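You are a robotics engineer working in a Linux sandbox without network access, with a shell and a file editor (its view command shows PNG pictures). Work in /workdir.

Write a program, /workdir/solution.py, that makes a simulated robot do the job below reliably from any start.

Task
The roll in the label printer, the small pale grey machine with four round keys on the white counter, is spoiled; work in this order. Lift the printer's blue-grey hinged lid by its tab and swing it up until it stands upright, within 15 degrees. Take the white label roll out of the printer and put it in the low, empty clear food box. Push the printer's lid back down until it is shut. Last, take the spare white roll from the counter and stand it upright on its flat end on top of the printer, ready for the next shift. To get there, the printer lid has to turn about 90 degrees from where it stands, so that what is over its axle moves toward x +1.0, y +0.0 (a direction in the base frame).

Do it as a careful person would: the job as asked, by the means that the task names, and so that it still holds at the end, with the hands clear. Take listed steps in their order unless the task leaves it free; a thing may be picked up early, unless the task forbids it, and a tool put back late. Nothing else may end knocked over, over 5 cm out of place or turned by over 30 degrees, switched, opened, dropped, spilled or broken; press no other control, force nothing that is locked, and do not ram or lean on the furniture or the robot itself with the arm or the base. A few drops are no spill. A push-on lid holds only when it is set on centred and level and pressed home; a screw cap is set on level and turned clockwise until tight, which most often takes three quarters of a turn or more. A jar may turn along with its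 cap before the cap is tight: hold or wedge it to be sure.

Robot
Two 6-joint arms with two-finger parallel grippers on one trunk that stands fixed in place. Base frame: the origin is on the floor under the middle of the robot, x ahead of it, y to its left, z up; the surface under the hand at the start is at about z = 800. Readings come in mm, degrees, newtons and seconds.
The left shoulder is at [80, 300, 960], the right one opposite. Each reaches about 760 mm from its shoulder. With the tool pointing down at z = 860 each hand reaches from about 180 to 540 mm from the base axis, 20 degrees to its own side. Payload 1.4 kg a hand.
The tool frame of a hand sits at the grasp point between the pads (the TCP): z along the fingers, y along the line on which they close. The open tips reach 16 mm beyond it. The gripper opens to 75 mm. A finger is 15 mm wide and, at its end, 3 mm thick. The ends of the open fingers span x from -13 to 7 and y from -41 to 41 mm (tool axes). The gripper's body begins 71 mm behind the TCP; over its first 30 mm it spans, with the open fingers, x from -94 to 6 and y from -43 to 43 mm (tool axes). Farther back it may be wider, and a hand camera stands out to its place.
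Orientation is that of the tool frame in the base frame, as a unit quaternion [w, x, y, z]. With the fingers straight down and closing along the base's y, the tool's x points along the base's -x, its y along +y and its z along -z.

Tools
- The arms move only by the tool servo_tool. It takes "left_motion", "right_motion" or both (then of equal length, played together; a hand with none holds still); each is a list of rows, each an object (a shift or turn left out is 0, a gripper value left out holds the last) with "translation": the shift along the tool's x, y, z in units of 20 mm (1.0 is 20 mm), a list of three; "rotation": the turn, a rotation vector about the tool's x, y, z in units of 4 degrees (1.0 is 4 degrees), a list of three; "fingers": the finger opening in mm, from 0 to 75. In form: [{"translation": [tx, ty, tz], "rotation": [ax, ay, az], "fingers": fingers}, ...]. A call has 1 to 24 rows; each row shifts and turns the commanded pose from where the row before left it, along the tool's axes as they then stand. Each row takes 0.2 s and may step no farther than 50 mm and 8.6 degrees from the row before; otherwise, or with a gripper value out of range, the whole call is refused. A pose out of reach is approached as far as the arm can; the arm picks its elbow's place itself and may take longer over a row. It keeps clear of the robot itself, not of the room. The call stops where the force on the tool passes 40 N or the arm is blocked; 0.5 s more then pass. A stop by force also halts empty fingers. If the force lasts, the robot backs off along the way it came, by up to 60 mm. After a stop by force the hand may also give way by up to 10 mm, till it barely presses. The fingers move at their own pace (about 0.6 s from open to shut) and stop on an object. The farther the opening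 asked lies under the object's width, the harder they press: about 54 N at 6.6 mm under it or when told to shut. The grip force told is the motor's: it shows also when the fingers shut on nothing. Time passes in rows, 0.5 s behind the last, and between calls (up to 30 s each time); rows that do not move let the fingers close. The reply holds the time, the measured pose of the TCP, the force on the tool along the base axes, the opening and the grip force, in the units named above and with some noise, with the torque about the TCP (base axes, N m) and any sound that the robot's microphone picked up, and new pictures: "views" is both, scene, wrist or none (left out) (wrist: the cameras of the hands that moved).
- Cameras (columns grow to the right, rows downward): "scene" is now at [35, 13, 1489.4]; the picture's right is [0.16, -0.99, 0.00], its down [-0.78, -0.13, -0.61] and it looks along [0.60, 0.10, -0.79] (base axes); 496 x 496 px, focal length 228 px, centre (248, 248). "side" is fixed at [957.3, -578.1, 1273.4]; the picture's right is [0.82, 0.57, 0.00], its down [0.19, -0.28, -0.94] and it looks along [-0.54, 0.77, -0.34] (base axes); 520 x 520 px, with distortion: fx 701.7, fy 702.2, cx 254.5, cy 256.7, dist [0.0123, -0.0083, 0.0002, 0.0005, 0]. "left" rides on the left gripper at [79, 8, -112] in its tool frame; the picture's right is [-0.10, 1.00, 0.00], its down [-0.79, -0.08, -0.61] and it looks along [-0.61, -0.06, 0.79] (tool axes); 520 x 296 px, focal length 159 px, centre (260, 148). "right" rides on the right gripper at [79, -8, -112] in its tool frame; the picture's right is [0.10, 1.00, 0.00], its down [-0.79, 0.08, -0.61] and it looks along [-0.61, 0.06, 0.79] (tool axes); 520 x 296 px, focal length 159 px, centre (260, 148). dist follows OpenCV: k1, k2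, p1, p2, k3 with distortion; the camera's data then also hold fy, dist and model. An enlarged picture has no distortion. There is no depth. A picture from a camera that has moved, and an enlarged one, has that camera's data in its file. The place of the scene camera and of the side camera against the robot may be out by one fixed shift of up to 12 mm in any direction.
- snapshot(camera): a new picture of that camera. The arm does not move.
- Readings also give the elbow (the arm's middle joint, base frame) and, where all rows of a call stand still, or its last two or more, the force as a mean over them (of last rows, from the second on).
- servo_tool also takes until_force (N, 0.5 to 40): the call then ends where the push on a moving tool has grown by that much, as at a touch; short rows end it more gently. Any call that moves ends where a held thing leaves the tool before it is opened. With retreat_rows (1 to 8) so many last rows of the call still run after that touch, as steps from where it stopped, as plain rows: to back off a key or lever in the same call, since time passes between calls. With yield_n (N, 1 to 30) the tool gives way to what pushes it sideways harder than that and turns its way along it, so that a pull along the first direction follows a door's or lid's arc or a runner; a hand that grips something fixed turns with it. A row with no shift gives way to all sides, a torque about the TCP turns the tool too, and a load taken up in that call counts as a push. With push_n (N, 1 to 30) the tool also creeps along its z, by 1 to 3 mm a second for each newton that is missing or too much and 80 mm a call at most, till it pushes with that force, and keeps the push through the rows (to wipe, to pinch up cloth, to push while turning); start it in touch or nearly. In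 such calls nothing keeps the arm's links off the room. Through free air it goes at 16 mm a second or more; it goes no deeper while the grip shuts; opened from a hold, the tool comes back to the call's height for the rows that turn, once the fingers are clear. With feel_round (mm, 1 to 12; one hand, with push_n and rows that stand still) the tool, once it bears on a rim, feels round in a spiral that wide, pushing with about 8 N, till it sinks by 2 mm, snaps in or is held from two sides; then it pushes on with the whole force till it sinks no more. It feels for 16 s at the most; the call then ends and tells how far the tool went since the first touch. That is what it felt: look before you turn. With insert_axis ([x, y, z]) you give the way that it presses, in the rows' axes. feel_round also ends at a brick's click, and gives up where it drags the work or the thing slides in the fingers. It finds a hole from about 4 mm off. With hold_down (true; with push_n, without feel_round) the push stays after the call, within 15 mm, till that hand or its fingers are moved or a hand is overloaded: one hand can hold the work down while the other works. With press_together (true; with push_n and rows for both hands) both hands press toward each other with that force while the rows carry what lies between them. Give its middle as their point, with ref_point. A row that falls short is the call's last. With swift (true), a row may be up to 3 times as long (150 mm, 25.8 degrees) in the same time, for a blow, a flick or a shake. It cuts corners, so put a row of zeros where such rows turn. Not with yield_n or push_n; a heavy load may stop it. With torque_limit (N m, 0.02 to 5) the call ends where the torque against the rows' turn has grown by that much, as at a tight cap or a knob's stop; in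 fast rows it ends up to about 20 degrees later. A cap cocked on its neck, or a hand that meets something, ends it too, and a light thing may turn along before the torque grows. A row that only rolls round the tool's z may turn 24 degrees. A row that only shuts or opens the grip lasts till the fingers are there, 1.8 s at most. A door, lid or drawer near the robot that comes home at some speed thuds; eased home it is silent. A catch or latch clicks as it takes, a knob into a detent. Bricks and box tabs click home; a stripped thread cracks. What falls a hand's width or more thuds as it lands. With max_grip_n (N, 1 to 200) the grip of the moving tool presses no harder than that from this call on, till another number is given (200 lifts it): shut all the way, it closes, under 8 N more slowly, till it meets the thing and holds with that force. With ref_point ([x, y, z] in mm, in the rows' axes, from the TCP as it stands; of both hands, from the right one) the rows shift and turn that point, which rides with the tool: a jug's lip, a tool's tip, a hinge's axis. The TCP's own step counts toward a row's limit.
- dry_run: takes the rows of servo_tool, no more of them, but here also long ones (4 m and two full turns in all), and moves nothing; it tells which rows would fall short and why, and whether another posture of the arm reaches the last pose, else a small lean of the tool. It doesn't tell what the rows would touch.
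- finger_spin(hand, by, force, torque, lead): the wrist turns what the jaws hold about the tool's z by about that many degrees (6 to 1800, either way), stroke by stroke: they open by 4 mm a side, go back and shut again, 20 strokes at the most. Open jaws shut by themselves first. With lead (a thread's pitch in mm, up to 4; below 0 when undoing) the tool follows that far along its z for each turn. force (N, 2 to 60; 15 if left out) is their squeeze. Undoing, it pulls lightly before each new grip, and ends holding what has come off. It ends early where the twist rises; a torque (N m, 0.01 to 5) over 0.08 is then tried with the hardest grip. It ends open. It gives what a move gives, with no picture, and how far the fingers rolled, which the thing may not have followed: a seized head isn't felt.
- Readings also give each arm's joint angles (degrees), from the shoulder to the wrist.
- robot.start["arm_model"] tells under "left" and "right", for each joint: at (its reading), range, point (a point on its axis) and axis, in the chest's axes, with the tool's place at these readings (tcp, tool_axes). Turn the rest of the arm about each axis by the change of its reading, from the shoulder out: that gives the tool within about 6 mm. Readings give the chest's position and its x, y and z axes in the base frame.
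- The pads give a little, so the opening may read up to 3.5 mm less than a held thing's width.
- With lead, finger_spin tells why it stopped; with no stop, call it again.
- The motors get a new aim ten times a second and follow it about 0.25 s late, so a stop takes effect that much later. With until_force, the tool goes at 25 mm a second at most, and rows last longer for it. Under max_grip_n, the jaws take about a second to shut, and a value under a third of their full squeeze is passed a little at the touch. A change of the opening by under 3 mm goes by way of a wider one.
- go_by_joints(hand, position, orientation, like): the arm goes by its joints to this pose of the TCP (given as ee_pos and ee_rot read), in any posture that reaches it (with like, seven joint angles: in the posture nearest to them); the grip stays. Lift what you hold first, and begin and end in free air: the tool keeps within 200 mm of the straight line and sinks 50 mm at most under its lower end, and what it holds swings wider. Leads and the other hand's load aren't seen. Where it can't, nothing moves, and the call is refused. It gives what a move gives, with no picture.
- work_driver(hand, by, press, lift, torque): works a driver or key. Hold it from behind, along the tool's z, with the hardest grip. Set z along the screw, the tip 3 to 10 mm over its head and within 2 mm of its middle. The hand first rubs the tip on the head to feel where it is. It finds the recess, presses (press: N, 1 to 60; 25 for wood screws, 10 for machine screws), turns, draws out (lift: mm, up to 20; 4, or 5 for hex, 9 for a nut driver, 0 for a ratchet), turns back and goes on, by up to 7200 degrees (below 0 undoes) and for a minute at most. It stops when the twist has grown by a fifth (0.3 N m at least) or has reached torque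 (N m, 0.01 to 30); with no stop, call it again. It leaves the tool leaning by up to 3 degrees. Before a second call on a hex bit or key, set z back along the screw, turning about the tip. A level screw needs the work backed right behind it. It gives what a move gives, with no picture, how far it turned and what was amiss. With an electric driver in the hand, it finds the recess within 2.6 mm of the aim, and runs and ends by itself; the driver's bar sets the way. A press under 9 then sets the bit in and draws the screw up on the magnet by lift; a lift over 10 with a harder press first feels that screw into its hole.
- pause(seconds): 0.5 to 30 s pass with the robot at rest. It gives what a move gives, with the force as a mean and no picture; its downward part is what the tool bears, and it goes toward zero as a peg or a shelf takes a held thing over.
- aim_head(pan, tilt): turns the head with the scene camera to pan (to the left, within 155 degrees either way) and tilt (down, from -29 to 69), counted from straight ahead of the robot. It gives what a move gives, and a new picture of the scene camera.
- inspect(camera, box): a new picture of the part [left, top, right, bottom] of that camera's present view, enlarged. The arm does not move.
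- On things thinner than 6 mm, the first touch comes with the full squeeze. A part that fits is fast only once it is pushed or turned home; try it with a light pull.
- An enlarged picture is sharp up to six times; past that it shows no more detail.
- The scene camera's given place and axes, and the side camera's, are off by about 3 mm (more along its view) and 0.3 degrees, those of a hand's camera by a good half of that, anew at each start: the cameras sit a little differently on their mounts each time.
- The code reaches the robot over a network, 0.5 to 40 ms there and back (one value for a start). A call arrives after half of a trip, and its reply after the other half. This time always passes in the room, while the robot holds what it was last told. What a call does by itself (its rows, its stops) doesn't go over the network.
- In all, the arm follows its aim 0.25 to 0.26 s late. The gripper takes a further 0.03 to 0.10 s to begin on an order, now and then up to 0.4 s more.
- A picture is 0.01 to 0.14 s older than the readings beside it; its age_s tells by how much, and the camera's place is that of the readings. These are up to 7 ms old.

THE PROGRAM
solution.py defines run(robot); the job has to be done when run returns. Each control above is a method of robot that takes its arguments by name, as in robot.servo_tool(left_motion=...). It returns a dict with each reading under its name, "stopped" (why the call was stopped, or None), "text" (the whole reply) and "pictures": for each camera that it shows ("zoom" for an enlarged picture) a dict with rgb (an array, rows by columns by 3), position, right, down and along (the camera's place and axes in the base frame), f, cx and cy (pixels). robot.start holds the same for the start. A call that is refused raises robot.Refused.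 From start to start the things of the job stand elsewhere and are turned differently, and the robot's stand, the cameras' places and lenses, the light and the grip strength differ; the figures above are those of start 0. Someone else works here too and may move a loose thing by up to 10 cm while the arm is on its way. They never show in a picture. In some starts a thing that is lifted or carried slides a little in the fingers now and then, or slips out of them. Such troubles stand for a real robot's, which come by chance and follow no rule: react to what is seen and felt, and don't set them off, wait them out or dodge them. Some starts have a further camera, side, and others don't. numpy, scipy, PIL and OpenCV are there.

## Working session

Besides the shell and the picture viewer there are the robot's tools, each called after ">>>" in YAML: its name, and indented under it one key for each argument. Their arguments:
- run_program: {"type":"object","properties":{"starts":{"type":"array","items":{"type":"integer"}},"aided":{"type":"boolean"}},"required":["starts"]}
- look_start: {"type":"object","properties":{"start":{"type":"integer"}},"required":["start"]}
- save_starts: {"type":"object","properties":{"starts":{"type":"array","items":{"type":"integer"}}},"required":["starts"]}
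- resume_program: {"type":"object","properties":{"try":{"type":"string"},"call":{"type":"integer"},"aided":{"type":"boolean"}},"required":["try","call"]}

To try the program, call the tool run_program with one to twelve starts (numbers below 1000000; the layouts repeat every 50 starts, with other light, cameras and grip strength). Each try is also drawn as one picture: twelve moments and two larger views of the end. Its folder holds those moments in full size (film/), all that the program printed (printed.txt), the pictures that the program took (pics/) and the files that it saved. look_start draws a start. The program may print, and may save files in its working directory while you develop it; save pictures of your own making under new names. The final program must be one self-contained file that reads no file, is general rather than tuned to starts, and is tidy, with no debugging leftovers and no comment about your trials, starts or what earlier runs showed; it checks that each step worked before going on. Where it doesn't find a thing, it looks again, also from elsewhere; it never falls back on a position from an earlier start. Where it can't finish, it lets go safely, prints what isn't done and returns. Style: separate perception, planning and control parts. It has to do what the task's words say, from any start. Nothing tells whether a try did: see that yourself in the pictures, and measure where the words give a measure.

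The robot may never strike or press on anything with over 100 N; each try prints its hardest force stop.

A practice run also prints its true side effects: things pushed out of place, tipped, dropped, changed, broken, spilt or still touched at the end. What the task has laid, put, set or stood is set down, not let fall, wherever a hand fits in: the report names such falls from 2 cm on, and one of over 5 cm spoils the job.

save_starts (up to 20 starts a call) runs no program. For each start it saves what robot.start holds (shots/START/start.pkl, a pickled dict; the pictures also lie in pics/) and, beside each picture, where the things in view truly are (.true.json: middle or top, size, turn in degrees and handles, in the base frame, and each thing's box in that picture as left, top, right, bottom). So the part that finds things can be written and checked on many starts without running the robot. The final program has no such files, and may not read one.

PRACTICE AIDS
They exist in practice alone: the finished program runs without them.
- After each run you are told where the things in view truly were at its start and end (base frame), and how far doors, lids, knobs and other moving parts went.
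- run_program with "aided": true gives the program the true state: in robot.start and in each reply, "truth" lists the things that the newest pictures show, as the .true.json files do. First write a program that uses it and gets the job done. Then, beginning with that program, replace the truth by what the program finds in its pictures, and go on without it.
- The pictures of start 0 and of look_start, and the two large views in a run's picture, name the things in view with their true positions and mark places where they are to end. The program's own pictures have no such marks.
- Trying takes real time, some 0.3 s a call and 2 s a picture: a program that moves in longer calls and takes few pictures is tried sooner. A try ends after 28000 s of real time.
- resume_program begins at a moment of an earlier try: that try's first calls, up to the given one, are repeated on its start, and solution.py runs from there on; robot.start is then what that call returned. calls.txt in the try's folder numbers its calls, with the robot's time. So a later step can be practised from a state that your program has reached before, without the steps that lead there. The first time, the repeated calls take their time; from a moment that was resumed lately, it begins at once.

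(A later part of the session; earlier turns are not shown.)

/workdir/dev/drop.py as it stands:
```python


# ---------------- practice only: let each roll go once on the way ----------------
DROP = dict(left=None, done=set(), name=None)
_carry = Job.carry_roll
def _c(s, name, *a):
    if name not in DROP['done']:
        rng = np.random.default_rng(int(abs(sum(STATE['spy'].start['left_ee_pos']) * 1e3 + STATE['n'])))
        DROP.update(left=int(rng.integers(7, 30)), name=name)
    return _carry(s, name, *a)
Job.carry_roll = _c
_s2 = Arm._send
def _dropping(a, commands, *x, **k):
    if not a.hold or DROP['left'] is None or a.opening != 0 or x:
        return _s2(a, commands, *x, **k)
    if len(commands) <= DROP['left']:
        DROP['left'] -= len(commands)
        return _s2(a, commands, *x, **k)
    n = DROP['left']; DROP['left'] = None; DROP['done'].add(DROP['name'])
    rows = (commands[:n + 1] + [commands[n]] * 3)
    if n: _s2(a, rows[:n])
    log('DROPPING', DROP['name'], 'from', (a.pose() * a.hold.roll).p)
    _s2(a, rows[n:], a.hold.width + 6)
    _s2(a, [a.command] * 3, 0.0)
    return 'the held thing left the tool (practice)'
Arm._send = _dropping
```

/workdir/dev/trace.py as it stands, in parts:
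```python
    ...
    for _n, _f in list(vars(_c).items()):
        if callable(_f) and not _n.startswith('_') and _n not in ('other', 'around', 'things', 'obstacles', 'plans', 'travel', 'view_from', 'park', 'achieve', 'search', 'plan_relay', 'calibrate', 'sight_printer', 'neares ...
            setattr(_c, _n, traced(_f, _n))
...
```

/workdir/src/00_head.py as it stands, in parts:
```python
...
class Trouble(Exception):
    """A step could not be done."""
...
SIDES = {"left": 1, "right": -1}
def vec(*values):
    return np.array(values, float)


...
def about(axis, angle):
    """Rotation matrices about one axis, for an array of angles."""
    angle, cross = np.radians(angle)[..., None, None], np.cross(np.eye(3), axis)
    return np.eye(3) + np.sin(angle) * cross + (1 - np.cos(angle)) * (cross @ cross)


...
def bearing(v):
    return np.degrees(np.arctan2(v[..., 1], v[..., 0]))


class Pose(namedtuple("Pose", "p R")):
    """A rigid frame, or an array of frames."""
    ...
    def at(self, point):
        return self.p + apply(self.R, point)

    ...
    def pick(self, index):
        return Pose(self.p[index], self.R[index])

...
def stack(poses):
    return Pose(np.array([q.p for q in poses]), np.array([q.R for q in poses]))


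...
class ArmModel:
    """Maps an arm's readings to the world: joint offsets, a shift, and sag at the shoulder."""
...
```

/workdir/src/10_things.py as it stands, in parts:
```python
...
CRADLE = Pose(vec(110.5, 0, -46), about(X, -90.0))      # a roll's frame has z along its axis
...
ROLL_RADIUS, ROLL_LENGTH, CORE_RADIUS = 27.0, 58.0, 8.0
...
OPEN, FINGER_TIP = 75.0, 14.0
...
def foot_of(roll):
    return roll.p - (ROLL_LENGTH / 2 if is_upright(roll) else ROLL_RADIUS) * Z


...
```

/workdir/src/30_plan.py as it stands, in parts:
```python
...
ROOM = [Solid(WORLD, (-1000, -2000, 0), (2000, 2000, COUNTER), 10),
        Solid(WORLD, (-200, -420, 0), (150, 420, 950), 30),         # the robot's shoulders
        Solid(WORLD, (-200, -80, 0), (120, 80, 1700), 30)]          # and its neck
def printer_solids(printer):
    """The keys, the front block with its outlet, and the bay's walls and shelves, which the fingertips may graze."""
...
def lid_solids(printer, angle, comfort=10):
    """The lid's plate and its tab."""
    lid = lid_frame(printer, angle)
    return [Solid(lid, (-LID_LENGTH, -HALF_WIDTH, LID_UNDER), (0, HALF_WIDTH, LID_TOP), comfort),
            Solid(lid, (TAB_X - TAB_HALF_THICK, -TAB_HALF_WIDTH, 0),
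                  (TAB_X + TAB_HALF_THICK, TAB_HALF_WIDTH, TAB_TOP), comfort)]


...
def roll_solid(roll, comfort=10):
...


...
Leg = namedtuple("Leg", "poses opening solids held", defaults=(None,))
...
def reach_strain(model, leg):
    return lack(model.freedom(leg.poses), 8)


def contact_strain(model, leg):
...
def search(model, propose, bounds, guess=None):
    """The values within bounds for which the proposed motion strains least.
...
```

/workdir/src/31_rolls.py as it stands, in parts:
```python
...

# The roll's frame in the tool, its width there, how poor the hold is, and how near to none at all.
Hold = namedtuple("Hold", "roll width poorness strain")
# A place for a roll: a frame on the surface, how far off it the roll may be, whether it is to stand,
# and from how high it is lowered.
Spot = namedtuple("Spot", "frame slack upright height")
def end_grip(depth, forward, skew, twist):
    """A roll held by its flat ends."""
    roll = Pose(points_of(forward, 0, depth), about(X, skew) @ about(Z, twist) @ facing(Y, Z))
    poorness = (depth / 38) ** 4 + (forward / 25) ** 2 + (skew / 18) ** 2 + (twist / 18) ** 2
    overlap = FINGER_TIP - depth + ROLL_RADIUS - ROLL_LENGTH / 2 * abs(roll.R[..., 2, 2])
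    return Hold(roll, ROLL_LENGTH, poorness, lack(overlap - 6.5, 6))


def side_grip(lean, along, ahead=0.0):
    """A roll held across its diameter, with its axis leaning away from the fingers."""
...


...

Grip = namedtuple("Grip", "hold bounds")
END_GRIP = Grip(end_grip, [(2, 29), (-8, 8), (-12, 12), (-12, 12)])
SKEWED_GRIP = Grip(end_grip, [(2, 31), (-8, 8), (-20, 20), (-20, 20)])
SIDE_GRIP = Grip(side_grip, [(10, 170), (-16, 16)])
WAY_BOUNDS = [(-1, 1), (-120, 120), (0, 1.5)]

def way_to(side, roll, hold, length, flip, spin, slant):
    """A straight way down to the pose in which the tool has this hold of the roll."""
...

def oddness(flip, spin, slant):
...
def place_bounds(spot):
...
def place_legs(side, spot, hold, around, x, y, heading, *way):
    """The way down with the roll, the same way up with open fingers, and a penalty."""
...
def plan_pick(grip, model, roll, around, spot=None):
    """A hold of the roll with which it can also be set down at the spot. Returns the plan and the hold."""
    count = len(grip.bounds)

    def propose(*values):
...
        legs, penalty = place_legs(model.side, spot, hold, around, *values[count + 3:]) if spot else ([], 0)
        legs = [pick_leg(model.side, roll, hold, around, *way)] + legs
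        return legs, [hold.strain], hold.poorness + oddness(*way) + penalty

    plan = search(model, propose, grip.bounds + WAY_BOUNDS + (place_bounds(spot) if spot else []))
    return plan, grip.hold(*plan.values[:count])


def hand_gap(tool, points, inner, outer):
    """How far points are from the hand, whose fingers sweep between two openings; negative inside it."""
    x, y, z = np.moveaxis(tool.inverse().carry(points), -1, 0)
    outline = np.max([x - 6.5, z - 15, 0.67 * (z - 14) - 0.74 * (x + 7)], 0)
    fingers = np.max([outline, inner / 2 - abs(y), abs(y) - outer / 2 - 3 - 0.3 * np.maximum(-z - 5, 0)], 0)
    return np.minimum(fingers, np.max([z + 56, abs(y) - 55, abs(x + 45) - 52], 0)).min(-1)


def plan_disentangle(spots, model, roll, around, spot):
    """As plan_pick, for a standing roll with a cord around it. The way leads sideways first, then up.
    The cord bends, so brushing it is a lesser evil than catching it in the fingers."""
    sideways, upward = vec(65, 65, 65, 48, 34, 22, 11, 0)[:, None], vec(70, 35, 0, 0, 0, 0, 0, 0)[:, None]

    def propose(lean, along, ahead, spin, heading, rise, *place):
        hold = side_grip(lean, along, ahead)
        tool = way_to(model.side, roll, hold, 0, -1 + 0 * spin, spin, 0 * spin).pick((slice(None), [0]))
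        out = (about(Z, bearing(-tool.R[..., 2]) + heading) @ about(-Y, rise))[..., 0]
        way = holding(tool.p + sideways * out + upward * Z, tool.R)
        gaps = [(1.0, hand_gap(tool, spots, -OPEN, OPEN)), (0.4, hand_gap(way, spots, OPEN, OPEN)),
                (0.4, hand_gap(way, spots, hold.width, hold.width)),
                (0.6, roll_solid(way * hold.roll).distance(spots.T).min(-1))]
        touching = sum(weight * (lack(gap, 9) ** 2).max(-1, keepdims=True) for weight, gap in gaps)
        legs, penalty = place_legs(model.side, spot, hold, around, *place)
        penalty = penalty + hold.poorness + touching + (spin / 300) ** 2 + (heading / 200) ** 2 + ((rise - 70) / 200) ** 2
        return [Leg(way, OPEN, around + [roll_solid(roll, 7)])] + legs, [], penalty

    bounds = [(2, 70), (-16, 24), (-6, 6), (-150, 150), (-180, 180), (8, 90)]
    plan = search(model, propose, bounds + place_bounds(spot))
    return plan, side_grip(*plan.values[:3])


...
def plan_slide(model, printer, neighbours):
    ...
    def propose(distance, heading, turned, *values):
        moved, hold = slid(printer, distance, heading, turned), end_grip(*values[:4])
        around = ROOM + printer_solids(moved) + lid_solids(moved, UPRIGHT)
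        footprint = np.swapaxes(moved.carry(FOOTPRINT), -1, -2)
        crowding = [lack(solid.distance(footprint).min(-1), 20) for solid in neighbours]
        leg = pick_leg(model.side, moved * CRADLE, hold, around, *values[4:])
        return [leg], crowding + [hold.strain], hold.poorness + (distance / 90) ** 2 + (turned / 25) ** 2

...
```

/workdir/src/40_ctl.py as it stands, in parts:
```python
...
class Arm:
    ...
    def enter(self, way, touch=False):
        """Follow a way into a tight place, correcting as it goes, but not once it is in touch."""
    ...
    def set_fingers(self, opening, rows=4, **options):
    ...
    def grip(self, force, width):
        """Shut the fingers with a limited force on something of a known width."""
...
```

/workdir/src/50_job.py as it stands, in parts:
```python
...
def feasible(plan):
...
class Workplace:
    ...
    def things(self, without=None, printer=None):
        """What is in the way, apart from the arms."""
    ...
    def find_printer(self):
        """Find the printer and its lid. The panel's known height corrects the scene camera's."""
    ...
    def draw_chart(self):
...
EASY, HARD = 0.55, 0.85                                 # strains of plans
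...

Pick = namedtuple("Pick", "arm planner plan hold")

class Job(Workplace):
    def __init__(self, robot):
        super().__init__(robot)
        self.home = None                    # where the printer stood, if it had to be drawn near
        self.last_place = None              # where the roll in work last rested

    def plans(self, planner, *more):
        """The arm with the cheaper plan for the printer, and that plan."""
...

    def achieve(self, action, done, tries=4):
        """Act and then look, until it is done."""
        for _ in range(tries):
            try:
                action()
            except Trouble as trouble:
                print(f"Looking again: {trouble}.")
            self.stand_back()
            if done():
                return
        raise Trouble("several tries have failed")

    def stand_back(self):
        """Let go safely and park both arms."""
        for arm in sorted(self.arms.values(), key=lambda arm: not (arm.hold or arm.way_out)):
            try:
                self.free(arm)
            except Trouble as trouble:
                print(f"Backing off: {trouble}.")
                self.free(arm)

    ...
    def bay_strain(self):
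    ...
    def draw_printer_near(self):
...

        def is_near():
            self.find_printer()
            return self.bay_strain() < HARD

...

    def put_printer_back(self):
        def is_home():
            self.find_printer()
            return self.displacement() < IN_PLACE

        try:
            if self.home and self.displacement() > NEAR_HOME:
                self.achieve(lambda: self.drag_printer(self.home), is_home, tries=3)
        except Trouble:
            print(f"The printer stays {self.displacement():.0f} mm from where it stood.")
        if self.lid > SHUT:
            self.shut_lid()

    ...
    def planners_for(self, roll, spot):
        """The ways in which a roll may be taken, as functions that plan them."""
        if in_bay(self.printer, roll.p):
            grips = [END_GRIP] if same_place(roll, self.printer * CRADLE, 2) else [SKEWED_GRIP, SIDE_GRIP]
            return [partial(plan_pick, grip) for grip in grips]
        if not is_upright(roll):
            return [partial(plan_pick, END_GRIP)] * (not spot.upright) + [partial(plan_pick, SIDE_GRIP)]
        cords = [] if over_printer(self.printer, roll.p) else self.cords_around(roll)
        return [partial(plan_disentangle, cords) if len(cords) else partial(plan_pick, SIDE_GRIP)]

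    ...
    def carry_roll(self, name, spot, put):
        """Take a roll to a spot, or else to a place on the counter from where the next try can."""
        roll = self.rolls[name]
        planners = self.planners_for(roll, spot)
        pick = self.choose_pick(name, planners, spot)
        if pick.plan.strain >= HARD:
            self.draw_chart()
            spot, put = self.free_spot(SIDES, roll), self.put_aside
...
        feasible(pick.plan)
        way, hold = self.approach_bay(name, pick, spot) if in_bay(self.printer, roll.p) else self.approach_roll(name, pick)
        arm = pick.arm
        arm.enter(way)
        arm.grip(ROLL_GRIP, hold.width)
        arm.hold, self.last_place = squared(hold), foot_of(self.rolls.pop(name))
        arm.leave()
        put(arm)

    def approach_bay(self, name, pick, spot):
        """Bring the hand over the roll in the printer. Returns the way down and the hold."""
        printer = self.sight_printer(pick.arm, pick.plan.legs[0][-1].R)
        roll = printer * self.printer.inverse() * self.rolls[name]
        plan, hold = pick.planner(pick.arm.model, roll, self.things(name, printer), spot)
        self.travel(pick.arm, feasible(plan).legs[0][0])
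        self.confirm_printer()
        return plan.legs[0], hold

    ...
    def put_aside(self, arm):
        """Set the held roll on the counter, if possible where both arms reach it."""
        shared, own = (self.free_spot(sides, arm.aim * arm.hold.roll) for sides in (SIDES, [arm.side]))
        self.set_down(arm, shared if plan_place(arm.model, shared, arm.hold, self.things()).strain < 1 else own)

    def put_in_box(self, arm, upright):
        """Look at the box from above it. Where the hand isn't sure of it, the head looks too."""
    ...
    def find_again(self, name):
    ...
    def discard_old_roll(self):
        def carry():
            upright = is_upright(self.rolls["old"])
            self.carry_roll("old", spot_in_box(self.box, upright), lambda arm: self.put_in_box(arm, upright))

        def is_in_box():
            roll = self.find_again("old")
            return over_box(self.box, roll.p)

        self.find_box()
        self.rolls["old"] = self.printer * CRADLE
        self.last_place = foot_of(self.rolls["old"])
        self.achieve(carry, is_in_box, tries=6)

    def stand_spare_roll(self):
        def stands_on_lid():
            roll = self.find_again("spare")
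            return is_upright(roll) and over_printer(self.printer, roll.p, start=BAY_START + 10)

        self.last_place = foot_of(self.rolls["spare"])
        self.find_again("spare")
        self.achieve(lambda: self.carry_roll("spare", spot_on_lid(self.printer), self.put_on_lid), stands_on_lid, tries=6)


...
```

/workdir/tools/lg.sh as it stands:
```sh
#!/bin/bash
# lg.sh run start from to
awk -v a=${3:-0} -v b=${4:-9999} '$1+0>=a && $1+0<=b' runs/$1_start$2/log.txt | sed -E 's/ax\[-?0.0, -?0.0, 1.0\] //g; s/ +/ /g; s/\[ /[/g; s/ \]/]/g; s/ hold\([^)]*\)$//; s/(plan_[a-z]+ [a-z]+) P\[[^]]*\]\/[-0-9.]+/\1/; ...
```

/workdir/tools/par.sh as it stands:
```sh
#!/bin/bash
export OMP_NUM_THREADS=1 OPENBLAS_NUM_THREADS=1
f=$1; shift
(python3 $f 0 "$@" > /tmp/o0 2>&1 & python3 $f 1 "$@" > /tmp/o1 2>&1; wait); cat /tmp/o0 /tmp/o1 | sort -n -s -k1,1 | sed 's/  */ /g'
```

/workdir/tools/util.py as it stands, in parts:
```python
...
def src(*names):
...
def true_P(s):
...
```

```bash
cd /workdir && python3 - <<'EOF'
p='src/31_rolls.py'; s=open(p).read()
s=s.replace('''    overlap = FINGER_TIP - depth + ROLL_RADIUS - ROLL_LENGTH / 2 * abs(roll.R[..., 2, 2])
''','''    overlap = FINGER_TIP - depth + ROLL_RADIUS * np.cos(np.radians(skew)) - ROLL_LENGTH / 2 * abs(roll.R[..., 2, 2])
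''')
s=s.replace("SKEWED_GRIP = Grip(end_grip, [(2, 31), (-8, 8), (-20, 20), (-20, 20)])","SKEWED_GRIP = Grip(end_grip, [(2, 29), (-8, 8), (-30, 30), (-20, 20)])")
open(p,'w').write(s)
EOF
cat > tools/t_wedge.py <<'EOF'
exec(open('/workdir/tools/util.py').read()); src()
part=int(sys.argv[1])
SG=Grip(side_grip,[(10,170),(-27,27)])
def d(p): v=p.values; return f"{p.strain:.2f}({v[0]:.0f},{v[2]:.0f})"
for lay in list(eval(sys.argv[2]))[part::2]:
    P=true_P(lay); out=[]
    around=ROOM+printer_solids(P)+lid_solids(P,89.)
    for sgn in (1,-1):
        roll=P*Pose(vec(111,0,-28),about(X,-sgn*45.))
        out.append(' '.join(f"{side[0]}{n}{d(plan_pick(g,ArmModel(side),roll,around)[0])}" for side in SIDES for n,g in (('e',SKEWED_GRIP),('s',SG))))
    print(lay,P.at(CRADLE.p)[:2].round(),round(bearing(P.R[:,0])),'| up-left',out[0],'| up-right',out[1],flush=True)
EOF
time tools/par.sh tools/t_wedge.py "[0,2,3,5,9,11,14,19,22,24,25,28,31,38,40,44,45,49]"
```

```text
0 [596. 70.] 0 | up-left le0.92(20,-22) ls1.19(37,-1) re0.84(24,-14) rs1.64(94,-0) | up-right le0.84(22,16) ls1.07(91,-1) re2.47(17,30) rs1.22(30,-0)
2 [552. -11.] 23 | up-left le1.93(18,-30) ls1.10(11,-0) re0.85(24,-14) rs1.44(51,-1) | up-right le0.87(25,11) ls1.13(85,-0) re0.85(25,12) rs1.23(38,-1)
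3 [550. -4.] 1 | up-left le0.95(16,-25) ls1.17(31,-1) re0.87(23,-16) rs1.12(85,-0) | up-right le0.83(28,7) ls1.09(89,-1) re0.87(19,22) rs1.17(28,-1)
5 [567. 15.] 18 | up-left le1.26(15,-30) ls1.09(13,-1) re0.85(25,-12) rs1.48(83,-0) | up-right le0.88(25,11) ls1.13(91,-0) re0.89(20,18) rs1.26(32,-1)
9 [495. 62.] 3 | up-left le0.86(22,-15) ls1.06(31,-1) re0.88(26,-13) rs1.09(88,-1) | up-right le0.85(24,14) ls1.11(60,-1) re0.94(18,24) rs1.12(25,-1)
11 [596. 20.] 0 | up-left le1.00(15,-26) ls1.26(32,-1) re0.83(29,-7) rs1.10(93,-0) | up-right le0.80(23,15) ls1.13(92,-0) re2.05(9,30) rs1.25(32,-1)
14 [600. 3.] 1 | up-left le1.13(17,-28) ls1.21(30,-0) re0.86(27,-11) rs1.21(93,-0) | up-right le0.82(24,15) ls1.08(95,-1) re0.99(15,29) rs1.23(31,-0)
19 [564. -80.] -51 | up-left le0.84(23,-16) ls1.96(81,-0) re0.85(24,-16) rs1.11(73,-0) | up-right le0.99(13,30) ls1.26(33,-1) re3.91(16,30) rs1.08(13,-1)
22 [595. 144.] 28 | up-left le0.98(16,-27) ls1.08(13,-1) re1.82(28,-9) rs3.18(82,-1) | up-right le0.85(24,15) ls1.11(78,-1) re2.84(28,11) rs2.61(52,-1)
24 [500. 104.] 56 | up-left le2.83(9,-30) ls1.09(12,-0) re0.85(22,-20) rs1.21(30,-1) | up-right le0.85(23,16) ls1.11(59,-0) re0.80(23,15) rs1.50(82,-1)
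25 [586. 17.] -3 | up-left le0.89(19,-22) ls1.24(31,-0) re0.90(28,-5) rs1.06(94,-1) | up-right le0.81(25,15) ls1.11(92,-1) re1.13(16,30) rs1.18(17,-1)
28 [594. 154.] 23 | up-left le0.92(18,-22) ls1.05(32,-0) re1.26(29,-7) rs3.12(88,-0) | up-right le0.84(23,15) ls1.12(86,-1) re3.13(28,13) rs2.59(48,-0)
31 [584. -39.] -36 | up-left le0.91(25,-11) ls1.82(68,-0) re0.82(24,-15) rs1.11(83,-0) | up-right le0.86(22,19) ls1.80(65,-1) re4.03(19,27) rs1.09(13,-1)
38 [538. 11.] -17 | up-left le0.85(25,-12) ls1.18(36,-0) re0.83(23,-15) rs1.12(82,-1) | up-right le0.84(23,15) ls1.14(89,-1) re1.28(15,30) rs1.09(13,-1)
40 [546. -30.] 0 | up-left le0.95(17,-25) ls1.15(33,-1) re0.84(23,-14) rs1.11(87,-1) | up-right le0.86(24,14) ls1.08(90,-1) re0.85(20,21) rs1.13(26,-0)
44 [ 517. -106.] -53 | up-left le0.84(23,-14) ls1.64(72,-1) re0.85(23,-12) rs1.10(62,-0) | up-right le0.93(17,24) ls1.22(31,-0) re2.30(15,30) rs1.13(10,-1)
45 [606. 36.] -14 | up-left le0.81(22,-18) ls1.24(31,-1) re0.94(22,-11) rs1.05(94,-0) | up-right le0.83(24,14) ls1.60(77,-1) re3.70(21,25) rs1.12(14,-0)
49 [493. -9.] -75 | up-left le0.85(23,-15) ls1.11(76,-1) re1.01(22,15) rs1.12(78,-1) | up-right le0.86(20,20) ls1.06(33,-1) re1.43(16,-18) rs1.04(11,-0)
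real	0m47.505s
user	1m12.958s
sys	0m9.918s
```

```bash
cd /workdir && cat > tools/t_wedge2.py <<'EOF'
exec(open('/workdir/tools/util.py').read()); src()
part=int(sys.argv[1]); OP=float(sys.argv[3])
SG=Grip(side_grip,[(10,170),(-27,27),(-6,6)])
names=['room']*3+['keys','front','outlet','back','wallL','wallR','shelfL','shelfR','floor','lid','tab','roll']
def pick_leg(side, roll, hold, around, *way):
    return Leg(way_to(side, roll, hold, 80, *way), OP, around + [roll_solid(roll, 4)])
for lay in list(eval(sys.argv[2]))[part::2]:
    P=true_P(lay); out=[]
    around=ROOM+printer_solids(P)+lid_solids(P,89.)
    for sgn in (1,-1):
        roll=P*Pose(vec(111,0,-28),about(X,-sgn*45.))
        for side in SIDES:
            M=ArmModel(side); p,h=plan_pick(SG,M,roll,around)
            poses=stack(p.legs[0]); poses=Pose(poses.p[None],poses.R[None])
            st={n:contact_strain(M,Leg(poses,OP,[s])).max() for n,s in zip(names,around+[roll_solid(roll,4)])}; st['reach']=reach_strain(M,Leg(poses,OP,[])).max()
            out.append(f"{side[0]}{p.strain:.2f} {p.values[:3].round()} "+','.join(n for n in st if st[n]>0.8*p.strain))
    print(lay,round(bearing(P.R[:,0])),' | '.join(out),flush=True)
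EOF
tools/par.sh tools/t_wedge2.py "[0,2,3,5,9,11,22,38]" 75;tools/par.sh tools/t_wedge2.py "[0,2,3,5,9,11,22,38]" 63
```

```text
0 0 l1.18 [32. 23. 1.] front,wallL,lid | r1.25 [100. 27. 5.] front | l1.11 [92. 22. 2.] front,lid | r1.22 [31. 25. 0.] wallR,lid
2 23 l1.09 [12. 23. 0.] front,lid | r0.83 [67. 27. 6.] front,lid,reach | l0.80 [78. 27. 6.] front,lid | r1.25 [46. 27. -1.] front,wallR,lid
3 1 l1.15 [35. 24. -1.] front,wallL,lid | r1.10 [90. 21. 2.] front,lid | l1.07 [91. 24. 0.] front,lid | r1.13 [35. 23. -2.] front,wallR,lid
5 18 l1.14 [31. 20. -0.] front,wallL,lid | r1.45 [85. 26. 0.] front | l0.85 [78. 26. 6.] front,lid | r1.23 [30. 26. -0.] wallR,lid
9 3 l1.07 [26. 22. -1.] lid | r1.16 [79. 15. 1.] front,lid | l1.10 [62. 7. -0.] front,lid | r1.14 [11. 25. 0.] front,lid
11 0 l1.28 [33. 23. 1.] front,wallL,lid | r1.20 [92. 25. 1.] front | l1.08 [96. 25. 3.] front,lid | r1.23 [31. 26. -1.] wallR,lid
22 28 l1.05 [11. 24. 3.] front,wallL,lid | r3.29 [82. 27. 3.] front | l0.90 [71. 25. 6.] front,lid | r2.41 [49. 27. 5.] front,shelfR
38 -17 l1.17 [34. 24. 0.] front,wallL,lid | r1.11 [82. 17. 2.] lid,tab | l0.85 [73. 26. 6.] front,lid | r1.08 [10. 24. 2.] front,wallR,lid
0 0 l0.83 [55. 25. 1.] front,lid,roll | r0.88 [107. 26. 4.] front | l0.50 [78. 24. 1.] front | r1.18 [28. 26. -0.] front,wallR,lid
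2 23 l1.08 [10. 11. -1.] back,lid | r0.74 [68. 21. 1.] front | l0.52 [77. 19. 2.] front,lid | r0.82 [55. 23. 1.] front,lid,roll
3 1 l0.86 [52. 27. 2.] front,lid | r0.48 [76. 21. 1.] front,lid | l0.44 [76. 21. 1.] front,lid | r0.85 [57. 23. 1.] front
5 18 l1.08 [10. 18. -1.] lid | r0.79 [77. 25. 3.] front | l0.42 [77. 22. 1.] front,lid | r0.87 [52. 27. 2.] front,lid
9 3 l0.70 [63. 23. 1.] front,lid | r0.48 [74. 20. 1.] front,lid | l0.51 [72. 19. 1.] front,lid | r0.84 [54. 23. 2.] front,lid,roll
11 0 l0.87 [57. 27. 1.] front,reach | r0.73 [88. 25. 5.] front | l0.59 [81. 25. 2.] front | r1.24 [30. 25. -2.] wallR,shelfR,roll
22 28 l0.91 [55. 26. 1.] front,lid,roll | r2.70 [88. 27. 5.] front | l0.50 [72. 21. 0.] front,lid,roll | r1.60 [48. 27. -3.] front,shelfR
38 -17 l0.72 [60. 22. 0.] front,lid,roll | r0.52 [72. 19. 1.] front,lid | l0.55 [70. 20. 1.] front,lid | r1.08 [10. 14. -1.] lid
```

```bash
cd /workdir && python3 - <<'EOF'
p='src/31_rolls.py'; s=open(p).read()
s=s.replace('''# The roll's frame in the tool, its width there, how poor the hold is, and how near to none at all.
Hold = namedtuple("Hold", "roll width poorness strain")''','''# The roll's frame in the tool, its width there, how poor the hold is, and how near to none at all.
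Hold = namedtuple("Hold", "roll width poorness strain")
# A kind of hold as a function of some values, the bounds of these, and the opening to approach with.
Grip = namedtuple("Grip", "hold bounds opening")''')
old=s[s.index('Grip = namedtuple("Grip", "hold bounds")'):s.index("WAY_BOUNDS = [")]
s=s.replace(old,'''END_GRIP = Grip(end_grip, [(2, 29), (-8, 8), (-12, 12), (-12, 12)], OPEN)
SIDE_GRIP = Grip(side_grip, [(10, 170), (-16, 16)], OPEN)
SKEWED_GRIP = Grip(end_grip, [(2, 29), (-8, 8), (-30, 30), (-20, 20)], OPEN)
NARROW_GRIP = Grip(side_grip, [(10, 170), (-26, 26), (-4, 4)], 2 * ROLL_RADIUS + 10)
''')
s=s.replace('''def pick_leg(side, roll, hold, around, *way):
    return Leg(way_to(side, roll, hold, 80, *way), OPEN, around + [roll_solid(roll, 7)])''','''def pick_leg(side, roll, hold, opening, around, *way):
    clearance = min(7, (opening - 2 * ROLL_RADIUS) / 2)
    return Leg(way_to(side, roll, hold, 80, *way), opening, around + [roll_solid(roll, clearance)])''')
s=s.replace("pick_leg(model.side, roll, hold, around, *way)","pick_leg(model.side, roll, hold, grip.opening, around, *way)")
s=s.replace("pick_leg(model.side, moved * CRADLE, hold, around,","pick_leg(model.side, moved * CRADLE, hold, OPEN, around,")
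s=s.replace('''Returns the plan and the hold."""
    count''','''Returns the plan, the hold
    and the fingers' opening on the way."""
    count''')
s=s.replace("return plan, grip.hold(*plan.values[:count])","return plan, grip.hold(*plan.values[:count]), grip.opening")
s=s.replace("return plan, side_grip(*plan.values[:3])","return plan, side_grip(*plan.values[:3]), OPEN")
open(p,'w').write(s)

p='src/50_job.py'; s=open(p).read()
s=s.replace('"arm planner plan hold")','"arm planner plan hold opening")')
s=s.replace("[SKEWED_GRIP, SIDE_GRIP]","[NARROW_GRIP, SKEWED_GRIP]")
s=s.replace("plan, hold = pick.planner(","plan, hold, _ = pick.planner(")
s=s.replace('''        arm = pick.arm
        arm.enter(way)
''','''        arm = pick.arm
        arm.set_fingers(pick.opening)
        arm.enter(way)
''')
open(p,'w').write(s)
EOF
grep -n "def carry_roll" -A32 src/50_job.py; sed -n 1,75p src/31_rolls.py
```

```text
475:    def carry_roll(self, name, spot, put):
476-        """Take a roll to a spot, or else to a place on the counter from where the next try can."""
477-        roll = self.rolls[name]
478-        planners = self.planners_for(roll, spot)
479-        pick = self.choose_pick(name, planners, spot)
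480-        if pick.plan.strain >= HARD:
481-            self.draw_chart()
482-            spot, put = self.free_spot(SIDES, roll), self.put_aside
483-            pick = self.choose_pick(name, planners + [partial(plan_pick, END_GRIP)] * (not is_upright(roll)), spot)
484-        feasible(pick.plan)
485-        way, hold = self.approach_bay(name, pick, spot) if in_bay(self.printer, roll.p) else self.approach_roll(name, pick)
486-        arm = pick.arm
487-        arm.set_fingers(pick.opening)
488-        arm.enter(way)
489-        arm.grip(ROLL_GRIP, hold.width)
490-        arm.hold, self.last_place = squared(hold), foot_of(self.rolls.pop(name))
491-        arm.leave()
492-        put(arm)
493-
494-    def approach_bay(self, name, pick, spot):
495-        """Bring the hand over the roll in the printer. Returns the way down and the hold."""
496-        printer = self.sight_printer(pick.arm, pick.plan.legs[0][-1].R)
497-        roll = printer * self.printer.inverse() * self.rolls[name]
498-        plan, hold, _ = pick.planner(pick.arm.model, roll, self.things(name, printer), spot)
499-        self.travel(pick.arm, feasible(plan).legs[0][0])
500-        self.confirm_printer()
501-        return plan.legs[0], hold
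502-
503-    def approach_roll(self, name, pick):
504-        """Bring the hand over a loose roll and see that it is still there. Returns the way down and the hold."""
505-        roll, way = self.rolls[name], pick.plan.legs[0]
506-        self.travel(pick.arm, way[0])
507-        seen = self.sight_roll(pick.arm, roll)
# ---- The rolls ----

# The roll's frame in the tool, its width there, how poor the hold is, and how near to none at all.
Hold = namedtuple("Hold", "roll width poorness strain")
# A kind of hold as a function of some values, the bounds of these, and the opening to approach with.
Grip = namedtuple("Grip", "hold bounds opening")
# A place for a roll: a frame on the surface, how far off it the roll may be, whether it is to stand,
# and from how high it is lowered.
Spot = namedtuple("Spot", "frame slack upright height")


def end_grip(depth, forward, skew, twist):
    """A roll held by its flat ends."""
    roll = Pose(points_of(forward, 0, depth), about(X, skew) @ about(Z, twist) @ facing(Y, Z))
    poorness = (depth / 38) ** 4 + (forward / 25) ** 2 + (skew / 18) ** 2 + (twist / 18) ** 2
    overlap = FINGER_TIP - depth + ROLL_RADIUS * np.cos(np.radians(skew)) - ROLL_LENGTH / 2 * abs(roll.R[..., 2, 2])
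    return Hold(roll, ROLL_LENGTH, poorness, lack(overlap - 6.5, 6))


def side_grip(lean, along, ahead=0.0):
    """A roll held across its diameter, with its axis leaning away from the fingers."""
    axes = about(Y, lean)
    roll = Pose(vec(-3, 0, 0) + apply(axes, points_of(-ahead, 0, along)), facing(axes[..., 2], Z))
    poorness = ((along - 8 * axes[..., 2, 2]) / 30) ** 2 + ((lean - 38) / 110) ** 2 + (ahead / 7) ** 2
    return Hold(roll, 2 * ROLL_RADIUS, poorness, lack(ROLL_LENGTH / 2 - abs(along), 5))


def squared(hold):
    """The pads square up a roll that they take by its ends."""
    return hold._replace(roll=Pose(hold.roll.p, facing(Y, Z))) if hold.width == ROLL_LENGTH else hold


END_GRIP = Grip(end_grip, [(2, 29), (-8, 8), (-12, 12), (-12, 12)], OPEN)
SIDE_GRIP = Grip(side_grip, [(10, 170), (-16, 16)], OPEN)
SKEWED_GRIP = Grip(end_grip, [(2, 29), (-8, 8), (-30, 30), (-20, 20)], OPEN)
NARROW_GRIP = Grip(side_grip, [(10, 170), (-26, 26), (-4, 4)], 2 * ROLL_RADIUS + 10)
WAY_BOUNDS = [(-1, 1), (-120, 120), (0, 1.5)]


def way_to(side, roll, hold, length, flip, spin, slant):
    """A straight way down to the pose in which the tool has this hold of the roll."""
    outward = unit((roll.p - arm_foot(side)) * vec(1, 1, 0))
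    axis = roll.R[..., 2] * np.where(flip > 0, 1, -1)[..., None]
    tool = Pose(roll.p, facing(axis, outward - Z) @ about(Z, spin)) * hold.roll.inverse()
    return drawn_back(tool, length * unit(Z - slant[..., None] * tool.R[..., 2]))


def oddness(flip, spin, slant):
    return (spin / 200) ** 2 + (slant / 3) ** 2


def pick_leg(side, roll, hold, opening, around, *way):
    clearance = min(7, (opening - 2 * ROLL_RADIUS) / 2)
    return Leg(way_to(side, roll, hold, 80, *way), opening, around + [roll_solid(roll, clearance)])


def place_bounds(spot):
    return [(-spot.slack[0], spot.slack[0]), (-spot.slack[1], spot.slack[1]), (-90, 90)] + WAY_BOUNDS


def place_legs(side, spot, hold, around, x, y, heading, *way):
    """The way down with the roll, the same way up with open fingers, and a penalty."""
    roll = spot.frame * resting_rolls(x, y, 0, None if spot.upright else heading)
    down = way_to(side, roll, hold, spot.height, *way)
    legs = [Leg(down.shifted(10 * Z), hold.width, around, hold.roll), Leg(down, hold.width + 14, around)]
    return legs, 0.3 * ((x / spot.slack[0]) ** 2 + (y / spot.slack[1]) ** 2) + oddness(*way)


def plan_pick(grip, model, roll, around, spot=None):
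    """A hold of the roll with which it can also be set down at the spot. Returns the plan, the hold
    and the fingers' opening on the way."""
    count = len(grip.bounds)

    def propose(*values):
        hold, way = grip.hold(*values[:count]), values[count:count + 3]
```

```bash
cd /workdir && tools/lg.sh 023 206 150 300 | grep -v "find_box\|lid_angle\|fit_panel\|find_printer\|stand_back\|confirm" | head -70
```

```text
151 TRUE label roll [([460, 288, 832], 124, 91)]
151 . enter l at [455.9 292.8 841.4] miss [2.2 -0.1 2.4] trim [2.6 0.1 -0.3] F [-1. 0. 1.] w 57.9
158 find_roll old
159 find_rolls 70 -> m([464.8 291.3 830.2] ax[0.14, 0.99, 0.0] h88 0.85) m([448.1 242.6 831.1] ax[1.0, 0.05, -0.0] h-164 0.36) m([484.3 302. 831.4] ax[1.0, -0.03, -0.0] h
159 shut_lid 
159 swing_lid 5.00
159 plan_cage left 90.00 5.00 -> plan(left strain 0.72 cost 1.97 [43.5 21.8 91.3 52.5 -7. -10.4 58.1 -76.2 -10.1 44.2 -81.8]) [3.6s]
159 plan_cage right 90.00 5.00 -> plan(right strain 0.03 cost 0.25 [36.5 16.7 96. -76.4 -1.5 37.7 79.1 0.6 35.7 70.8 -83.3]) [3.3s]
163 plan_cage right 90.00 5.00 -> plan(right strain 0.07 cost 0.20 [33. 15.2 101.5 -77.2 -1.9 50.4 62.1 -3.9 31.6 76. -84.4]) [3.4s]
163 enter_cage right
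172 . enter r at [612.5 -102.7 990.9] miss [-0.5 0. 1.] trim [3.6 3.2 0.2] F [-7. -2. -2.] w 33.6
172 swing_cage right
173 TRUE printer lid [([609, -12, 913], 23.9, '')]
174 TRUE printer lid [([605, -10, 898], 8.7, '')]
175 TRUE printer lid [([605, -10, 895], 6, '')]
176 TRUE printer lid [([604, -9, 889], -0, '')]
176 !! None ['heard: click']
176 press_lid 
176 plan_press right -> plan(right strain 0.00 cost 0.00 [-96. -52.1 21.5 30.7]) 
186 . enter r at [547.2 -30.9 905.] miss [0.9 0.2 10.6] trim [2.7 -1.4 1.8] F [5. 3. 5.] w 0.0
191 put_printer_back 
191 drag_printer P[547.6 20.2 885.]/-30.0
191 plan_drag left P[547.6 20.2 885.]/-30.0 -> plan(left strain 0.01 cost 0.02 [42.2]) 
191 plan_drag right P[547.6 20.2 885.]/-30.0 -> plan(right strain 2.34 cost 24.84 [58.]) 
194 plan_drag left P[547.6 20.2 885.]/-30.0 -> plan(left strain 0.01 cost 0.02 [42.2]) 
194 pinch_tab left 45.00
200 . enter l at [566.5 21. 909.3] miss [0.7 0.9 -0.4] trim [2.2 -3.2 -1.4] F [-5. 3. 0.] w 75.0
201 . grip l at [566.8 18.3 910.1] miss [1. -1.8 0.4] trim [2.2 -3.2 -1.4] F [-3. 2. 0.] w 49.5
204 TRUE printer lid [([632, -28, 889], -0, '')]
204 TRUE label printer [([576, 4, 842], -120, 0)]
204 . haul l at [594.1 -6.7 908.5] miss [-3.2 1.9 -1.4] trim [2.2 -3.2 -1.4] F [-16. 11. 9.] w 49.5
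205 release_tab left
210 stand_spare_roll 
212 find_roll spare
213 find_rolls 70 -> m([450.9 -226.4 828.5] h0 0.88) m([451.3 -226.8 827.9] h0 0.88) m([454.2 -226.5 825.2] ax[-0.84, 0.55, 0.0] h-127 0.45) 
213 carry_roll spare
213 cords_around P[450.9 -226.4 828.5]/0.0
214 fit_roll P[450.9 -226.4 828.5]/0.0 -> m([451. -226.7 828.4] h0 0.90) 
218 fit_roll P[450.9 -226.4 828.5]/0.0 -> m([454.6 -230. 828.2] h0 0.77) 
221 fit_roll P[450.9 -226.4 828.5]/0.0 -> m([452.1 -230.3 829.1] h0 0.72) 
224 fit_roll P[450.9 -226.4 828.5]/0.0 -> m([454.2 -229.2 830.] h0 0.62) 
225 -> 5pts
225 choose_pick spare
225 plan_disentangle 5pts right P[450.9 -226.4 828.5]/0.0 -> plan(right strain 0.15 cost 0.04 [49.9 5.5 0. -7.8 -0.2 70.9 0.4 0.7 42.1 -0.2 5.2 0.2]) hold([1.2 0. 3.5]) [
225 approach_roll spare
228 fit_roll P[450.9 -226.4 828.5]/0.0 -> m([454.7 -228.3 830.] h0 0.71) 
237 . enter r at [451.3 -229. 830.2] miss [-1.5 -0.1 -1.5] trim [2.1 1.7 -2.1] F [-3. -1. 1.] w 74.7
238 . grip r at [451.9 -228.6 830.3] miss [-0.9 0.3 -1.4] trim [2.1 1.7 -2.1] F [-3. -1. 0.] w 54.0
239 TRUE label roll [([422, -238, 934], 152, 2)]
239 DROPPING spare from [428.5 -236.3 934.2]
240 TRUE label roll [([393, -249, 29], 9, 180)]
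240 !! None ['heard: thud, thud']
241 TROUBLE in carry_roll the right arm was stopped: the held thing left the tool (practice)
247 find_roll spare
248 find_rolls 70 -> m([438.8 -175.4 825.9] ax[0.02, 1.0, 0.0] h76 0.21) m([438.6 -153.6 826.3] ax[0.04, 1.0, 0.0] h159 0.20) m([438.2 -196.3 826.3] ax[0.03, 1.0, -0.0] h
249 find_rolls 180 -> m([613.4 -172.9 827.2] ax[0.12, 0.99, 0.0] h46 0.26) m([439.3 58.2 826.9] ax[-0.02, 1.0, -0.0] h-6 0.26) m([439.2 173.2 827.2] ax[-0.0, 1.0, -0.0] h
250 find_rolls 180 -> m([451.8 468.3 826.2] ax[1.0, 0.05, -0.0] h179 0.30) m([438.3 467.6 826.3] ax[1.0, -0.05, 0.0] h83 0.29) m([439.4 453.5 827.4] ax[0.03, 1.0, -0.0] h
251 find_rolls 180 -> m([615.1 -170.7 827.6] ax[0.09, 1.0, 0.0] h101 0.31) m([436.1 -439.4 826.7] ax[-0.02, 1.0, 0.0] h163 0.26) m([448.2 -457.7 826.4] ax[0.99, -0.12, 0.
252 find_rolls 130 -> m([457.6 -11.5 913.1] h0 0.29) m([582. 108.8 917.] ax[-0.87, 0.5, 0.0] h-174 0.20) m([552.2 106.6 914.9] ax[0.71, 0.71, -0.0] h-95 0.13) 
254 find_rolls 70 -> m([436.2 -295.1 826.7] ax[0.02, 1.0, 0.0] h133 0.22) m([435.6 -278. 826.7] ax[0.01, 1.0, -0.0] h-65 0.22) m([436.1 -255.9 826.7] ax[-0.02, 1.0, 0.0] 
255 find_rolls 180 -> m([438.6 66.1 826.9] ax[-0.01, 1.0, 0.0] h101 0.31) m([613.7 -169.5 827.6] ax[0.15, 0.99, -0.0] h-125 0.29) m([438.1 46.6 827.9] ax[-0.01, 1.0, 0.0]
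256 find_rolls 180 -> m([450.1 470.3 826.9] ax[1.0, 0.03, -0.0] h-120 0.30) m([434.6 469.8 827.3] ax[1.0, 0.03, 0.0] h28 0.30) m([437.9 455.9 827.5] ax[0.03, 1.0, 0.0] h1
257 find_rolls 180 -> m([610.9 -170.3 827.2] ax[0.17, 0.99, -0.0] h-99 0.29) m([435. -437.2 826.5] ax[-0.01, 1.0, 0.0] h161 0.26) m([420. -436.1 827.1] ax[-0.0, 1.0, 0.0]
258 find_rolls 130 -> m([476.8 1.3 912.6] ax[0.51, 0.86, 0.0] h-9 0.27) m([497.7 38.2 913.7] ax[0.5, 0.86, -0.0] h-67 0.20) m([580.2 110.1 917.1] ax[-0.87, 0.49, 0.0] h-1
260 find_rolls 70 -> m([438.9 -176.7 826.3] ax[0.04, 1.0, -0.0] h-176 0.21) m([439.5 -157.9 826.2] ax[0.03, 1.0, 0.0] h161 0.20) m([439.3 -191.7 826.] ax[0.03, 1.0, 0.0] 
261 find_rolls 180 -> m([655.2 -141.2 825.2] ax[-0.84, 0.54, 0.0] h74 0.32) m([615.2 -174.3 827.6] ax[0.09, 1.0, 0.0] h129 0.28) m([440.1 55.1 827.] ax[-0.01, 1.0, 0.0] h
262 find_rolls 180 -> m([452.7 466.5 826.5] ax[1.0, 0.06, -0.0] h176 0.31) m([438.6 465.9 826.9] ax[1.0, -0.04, 0.0] h58 0.30) m([450.9 181.8 826.9] ax[1.0, 0.01, -0.0] h
263 find_rolls 180 -> m([615.4 -175. 827.8] ax[0.08, 1.0, -0.0] h-33 0.26) m([436.8 -442.5 827.1] ax[-0.03, 1.0, 0.0] h106 0.25) m([448.4 -459.4 826.9] ax[0.99, -0.13, -0
264 find_rolls 130 -> m([457. -14.7 915.] h0 0.26) m([479.1 2.3 915.6] ax[0.51, 0.86, -0.0] h-153 0.18) m([576.6 112.2 916.7] ax[-0.86, 0.51, 0.0] h-179 0.18) 
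268 find_rolls 70 -> m([444.2 -234.8 827.2] ax[-0.01, 1.0, 0.0] h174 0.29) m([444.8 -251.6 826.1] ax[-0.02, 1.0, -0.0] h-47 0.27) m([444.5 -297.6 827.] ax[0.04, 1.0, 0.0]
```

```bash
cd /workdir && python3 - <<'EOF'
p='src/31_rolls.py'; s=open(p).read()
old=s[s.index("def plan_pick("):s.index("def hand_gap(")]
new='''def brinkward(way):
    """A penalty for a way up toward the counter's edge, over which a roll that slips would fall."""
    return (np.maximum(way.p[:, -1:, 0] - way.p[:, :1, 0], 0) / 100) ** 2


def plan_pick(grip, model, roll, around, spot=None, guess=None):
    """A hold of the roll with which it can also be set down at the spot.
    Returns the plan, the hold and the fingers' opening on the way."""
    count = len(grip.bounds)

    def propose(*values):
        hold, way = grip.hold(*values[:count]), values[count:count + 3]
        down = pick_leg(model.side, roll, hold, grip.opening, around, *way)
        legs, penalty = place_legs(model.side, spot, hold, around, *values[count + 3:]) if spot else ([], 0)
        return [down] + legs, [hold.strain], hold.poorness + oddness(*way) + brinkward(down.poses) + penalty

    plan = search(model, propose, grip.bounds + WAY_BOUNDS + (place_bounds(spot) if spot else []), guess)
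    return plan, grip.hold(*plan.values[:count]), grip.opening


'''
s=s.replace(old,new)
s=s.replace('''        penalty = penalty + hold.poorness + touching + (spin / 300) ** 2 + (heading / 200) ** 2 + ((rise - 70) / 200) ** 2
        return [Leg(way, OPEN, around + [roll_solid(roll, 7)])] + legs, [], penalty''','''        odd = (spin / 300) ** 2 + (heading / 200) ** 2 + ((rise - 80) / 200) ** 2 + brinkward(way)
        return [Leg(way, OPEN, around + [roll_solid(roll, 7)])] + legs, [], penalty + hold.poorness + touching + odd''')
open(p,'w').write(s)

p='src/50_job.py'; s=open(p).read()
s=s.replace('''        self.last_place = None              # where the roll in work last rested
''','''        self.last_place = None              # where the roll in work last rested
        self.daring = HARD                  # the strain up to which that roll is taken straight to its spot
''')
old=s[s.index("    def achieve("):s.index("    def stand_back(")]
new='''    def attempt(self, action):
        try:
            action()
        except Trouble as trouble:
            print(f"Looking again: {trouble}.")
        self.stand_back()

    def achieve(self, action, done, tries=4):
        """Act and then look, until it is done."""
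        for _ in range(tries):
            self.attempt(action)
            if done():
                return
        raise Trouble("several tries have failed")

'''
s=s.replace(old,new)
old=s[s.index("        def is_near():"):s.index("    def put_printer_back(")]
new='''        for enough in np.linspace(EASY, HARD, 3):
            if self.bay_strain() < enough:
                return
            self.home = self.home or self.printer
            self.attempt(draw)
            self.find_printer()

'''
s=s.replace(old,new)
s=s.replace('''        if pick.plan.strain >= HARD:
            self.draw_chart()
''','''        if pick.plan.strain >= self.daring:
            self.draw_chart()
''')
s=s.replace('''        feasible(pick.plan)
        way, hold =''','''        self.daring = max(EASY, self.daring - 0.15)
        feasible(pick.plan)
        way, hold =''')
s=s.replace("self.things(name, printer), spot)\n        self.travel","self.things(name, printer), spot, pick.plan.values)\n        self.travel")
s=s.replace('''self.things()).strain < 1 else own)
''','''self.things()).strain < 1 else own)
        self.daring = 1.0
''')
s=s.replace("self.achieve(carry, is_in_box, tries=6)","self.achieve(carry, is_in_box, tries=8)")
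s=s.replace('''        self.last_place = foot_of(self.rolls["spare"])
        self.find_again("spare")''','''        self.last_place, self.daring = foot_of(self.rolls["spare"]), HARD
        self.find_again("spare")''')
s=s.replace("stands_on_lid, tries=6)","stands_on_lid, tries=8)")
open(p,'w').write(s)
p='dev/trace.py'; s=open(p).read()
s=s.replace("'plans', 'travel'","'plans', 'attempt', 'travel'")
open(p,'w').write(s)
EOF
./b.sh dev/trace.py dev/drop.py; grep -n "def draw_printer_near" -A16 src/50_job.py; sed -n 1,60p tools/mock.py
```

```text
322:    def draw_printer_near(self):
323-        """Slide the printer a little where neither arm reaches into its bay."""
324-        def draw():
325-            self.drag_printer(slid(self.printer, *self.plans(plan_slide, self.neighbours())[1].values[:3]))
326-
327-        for enough in np.linspace(EASY, HARD, 3):
328-            if self.bay_strain() < enough:
329-                return
330-            self.home = self.home or self.printer
331-            self.attempt(draw)
332-            self.find_printer()
333-
334-    def put_printer_back(self):
335-        def is_home():
336-            self.find_printer()
337-            return self.displacement() < IN_PLACE
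338-
# kinematic mock: python3 tools/mock.py PART layouts... [drop]
exec(open('/workdir/tools/util.py').read()); src()
import time,io,contextlib
os.chdir('/tmp')
W=type('W',(),{})()
class FakeView:
    def __init__(s,eye=vec(35,0,1489)): s.camera=Pose(eye,np.eye(3))
    def hide(s,p): pass
class Robot:
    class Refused(Exception): pass
    def __init__(s,lay):
        s.start=start(lay); s.cmd={}; s.w={'left':75.,'right':75.}; s.t=0
        for side in SIDES:
            w,x,y,z=s.start[side+'_ee_rot']; s.cmd[side]=Pose(vec(*s.start[side+'_ee_pos']),Rotation.from_quat([x,y,z,w]).as_matrix())
    def reply(s,stopped=None):
        r=dict(stopped=stopped,text='',time_s=s.t)
        for side in SIDES:
            q=Rotation.from_matrix(s.cmd[side].R).as_quat(); r[side+'_ee_pos']=list(s.cmd[side].p); r[side+'_ee_rot']=[q[3],*q[:3]]; r[side+'_grip_width']=s.w[side]; r[side+'_wrist_force']=[0,0,0]
        return r
    def servo_tool(s,**k):
        for side in SIDES:
            rows=k.get(side+'_motion')
            if not rows: continue
            assert 1<=len(rows)<=24
            s.t+=0.2*len(rows)+.55; a=W.job.arms[side]
            for r in rows:
                t,ro=vec(*r['translation'])*20,vec(*r['rotation'])*4
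                assert np.linalg.norm(t)<50 and np.linalg.norm(ro)<8.6
                s.cmd[side]=s.cmd[side]*Pose(t,turn(ro)); tool=a.model.to_world(s.cmd[side])
                if 'fingers' in r:
                    f=r['fingers']
                    if f==0 and s.w[side]>60:
                        near=[n for n,p in W.rolls.items() if np.linalg.norm(p.p-tool.p)<36]
                        if near: W.held=(side,near[0],tool.inverse()*W.rolls[near[0]]); s.w[side]=58. if abs(W.held[2].R[1,2])>.7 else 54.; W.grips+=1; W.since=0
                        elif np.linalg.norm(lid_frame(W.printer,W.lid).at(TAB_PINCH)-tool.p)<15: s.w[side]=50.; W.tab=(side,tool.inverse()*W.printer,k.get('max_grip_n'))
                        else: s.w[side]=0.
                    elif f>0:
                        s.w[side]=f
                        if W.held and W.held[0]==side: W.held=None
                        if W.tab and W.tab[0]==side: W.tab=None
                if W.held and W.held[0]==side:
                    W.rolls[W.held[1]]=tool*W.held[2]; W.since+=1
                    if W.drop and W.held[1]==W.drop[0] and W.since>14:
                        W.rolls[W.drop[0]]=W.drop[1]; W.drop=W.held=None; s.w[side]=0.; return s.reply('the held thing left the tool')
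                if W.tab and W.tab[0]==side:
                    if W.tab[2]>20:
                        P=levelled(tool*W.tab[1]); P=standing(*P.p[:2],885,bearing(P.R[:,0])); W.printer=P
                        if in_bay(P,W.rolls['old'].p) or True:
                            if W.rolls['old'].p[2]>835 and W.rolls['old'].p[2]<845: W.rolls['old']=P*CRADLE
                    else:
                        x,_,z=W.printer.local(tool.at(TAB_IN_TOOL))-HINGE; W.lid=np.degrees(np.arctan2(z,-x)-np.arctan2(TAB_PINCH[2],-TAB_PINCH[0]))
        return s.reply()
Head.aim=lambda s,pan:None
Head.look=lambda s,p:FakeView()
Arm.look=lambda s,p:FakeView(s.pose().at(HAND_CAMERA))
def search_panel(v,r): return W.printer
def fit_panel(v,g,s): return Fit(W.printer,1.,np.eye(6)*.1)
def lid_angle(v,p): return float(W.lid),2.
def find_box(v,c,r,ok): return [Match(W.box,.8)] if (abs(W.box.p-c)[:2]<r).all() and ok(stack([W.box]))[0] else []
def fit_box(v,g): return Match(W.box,.8)
```

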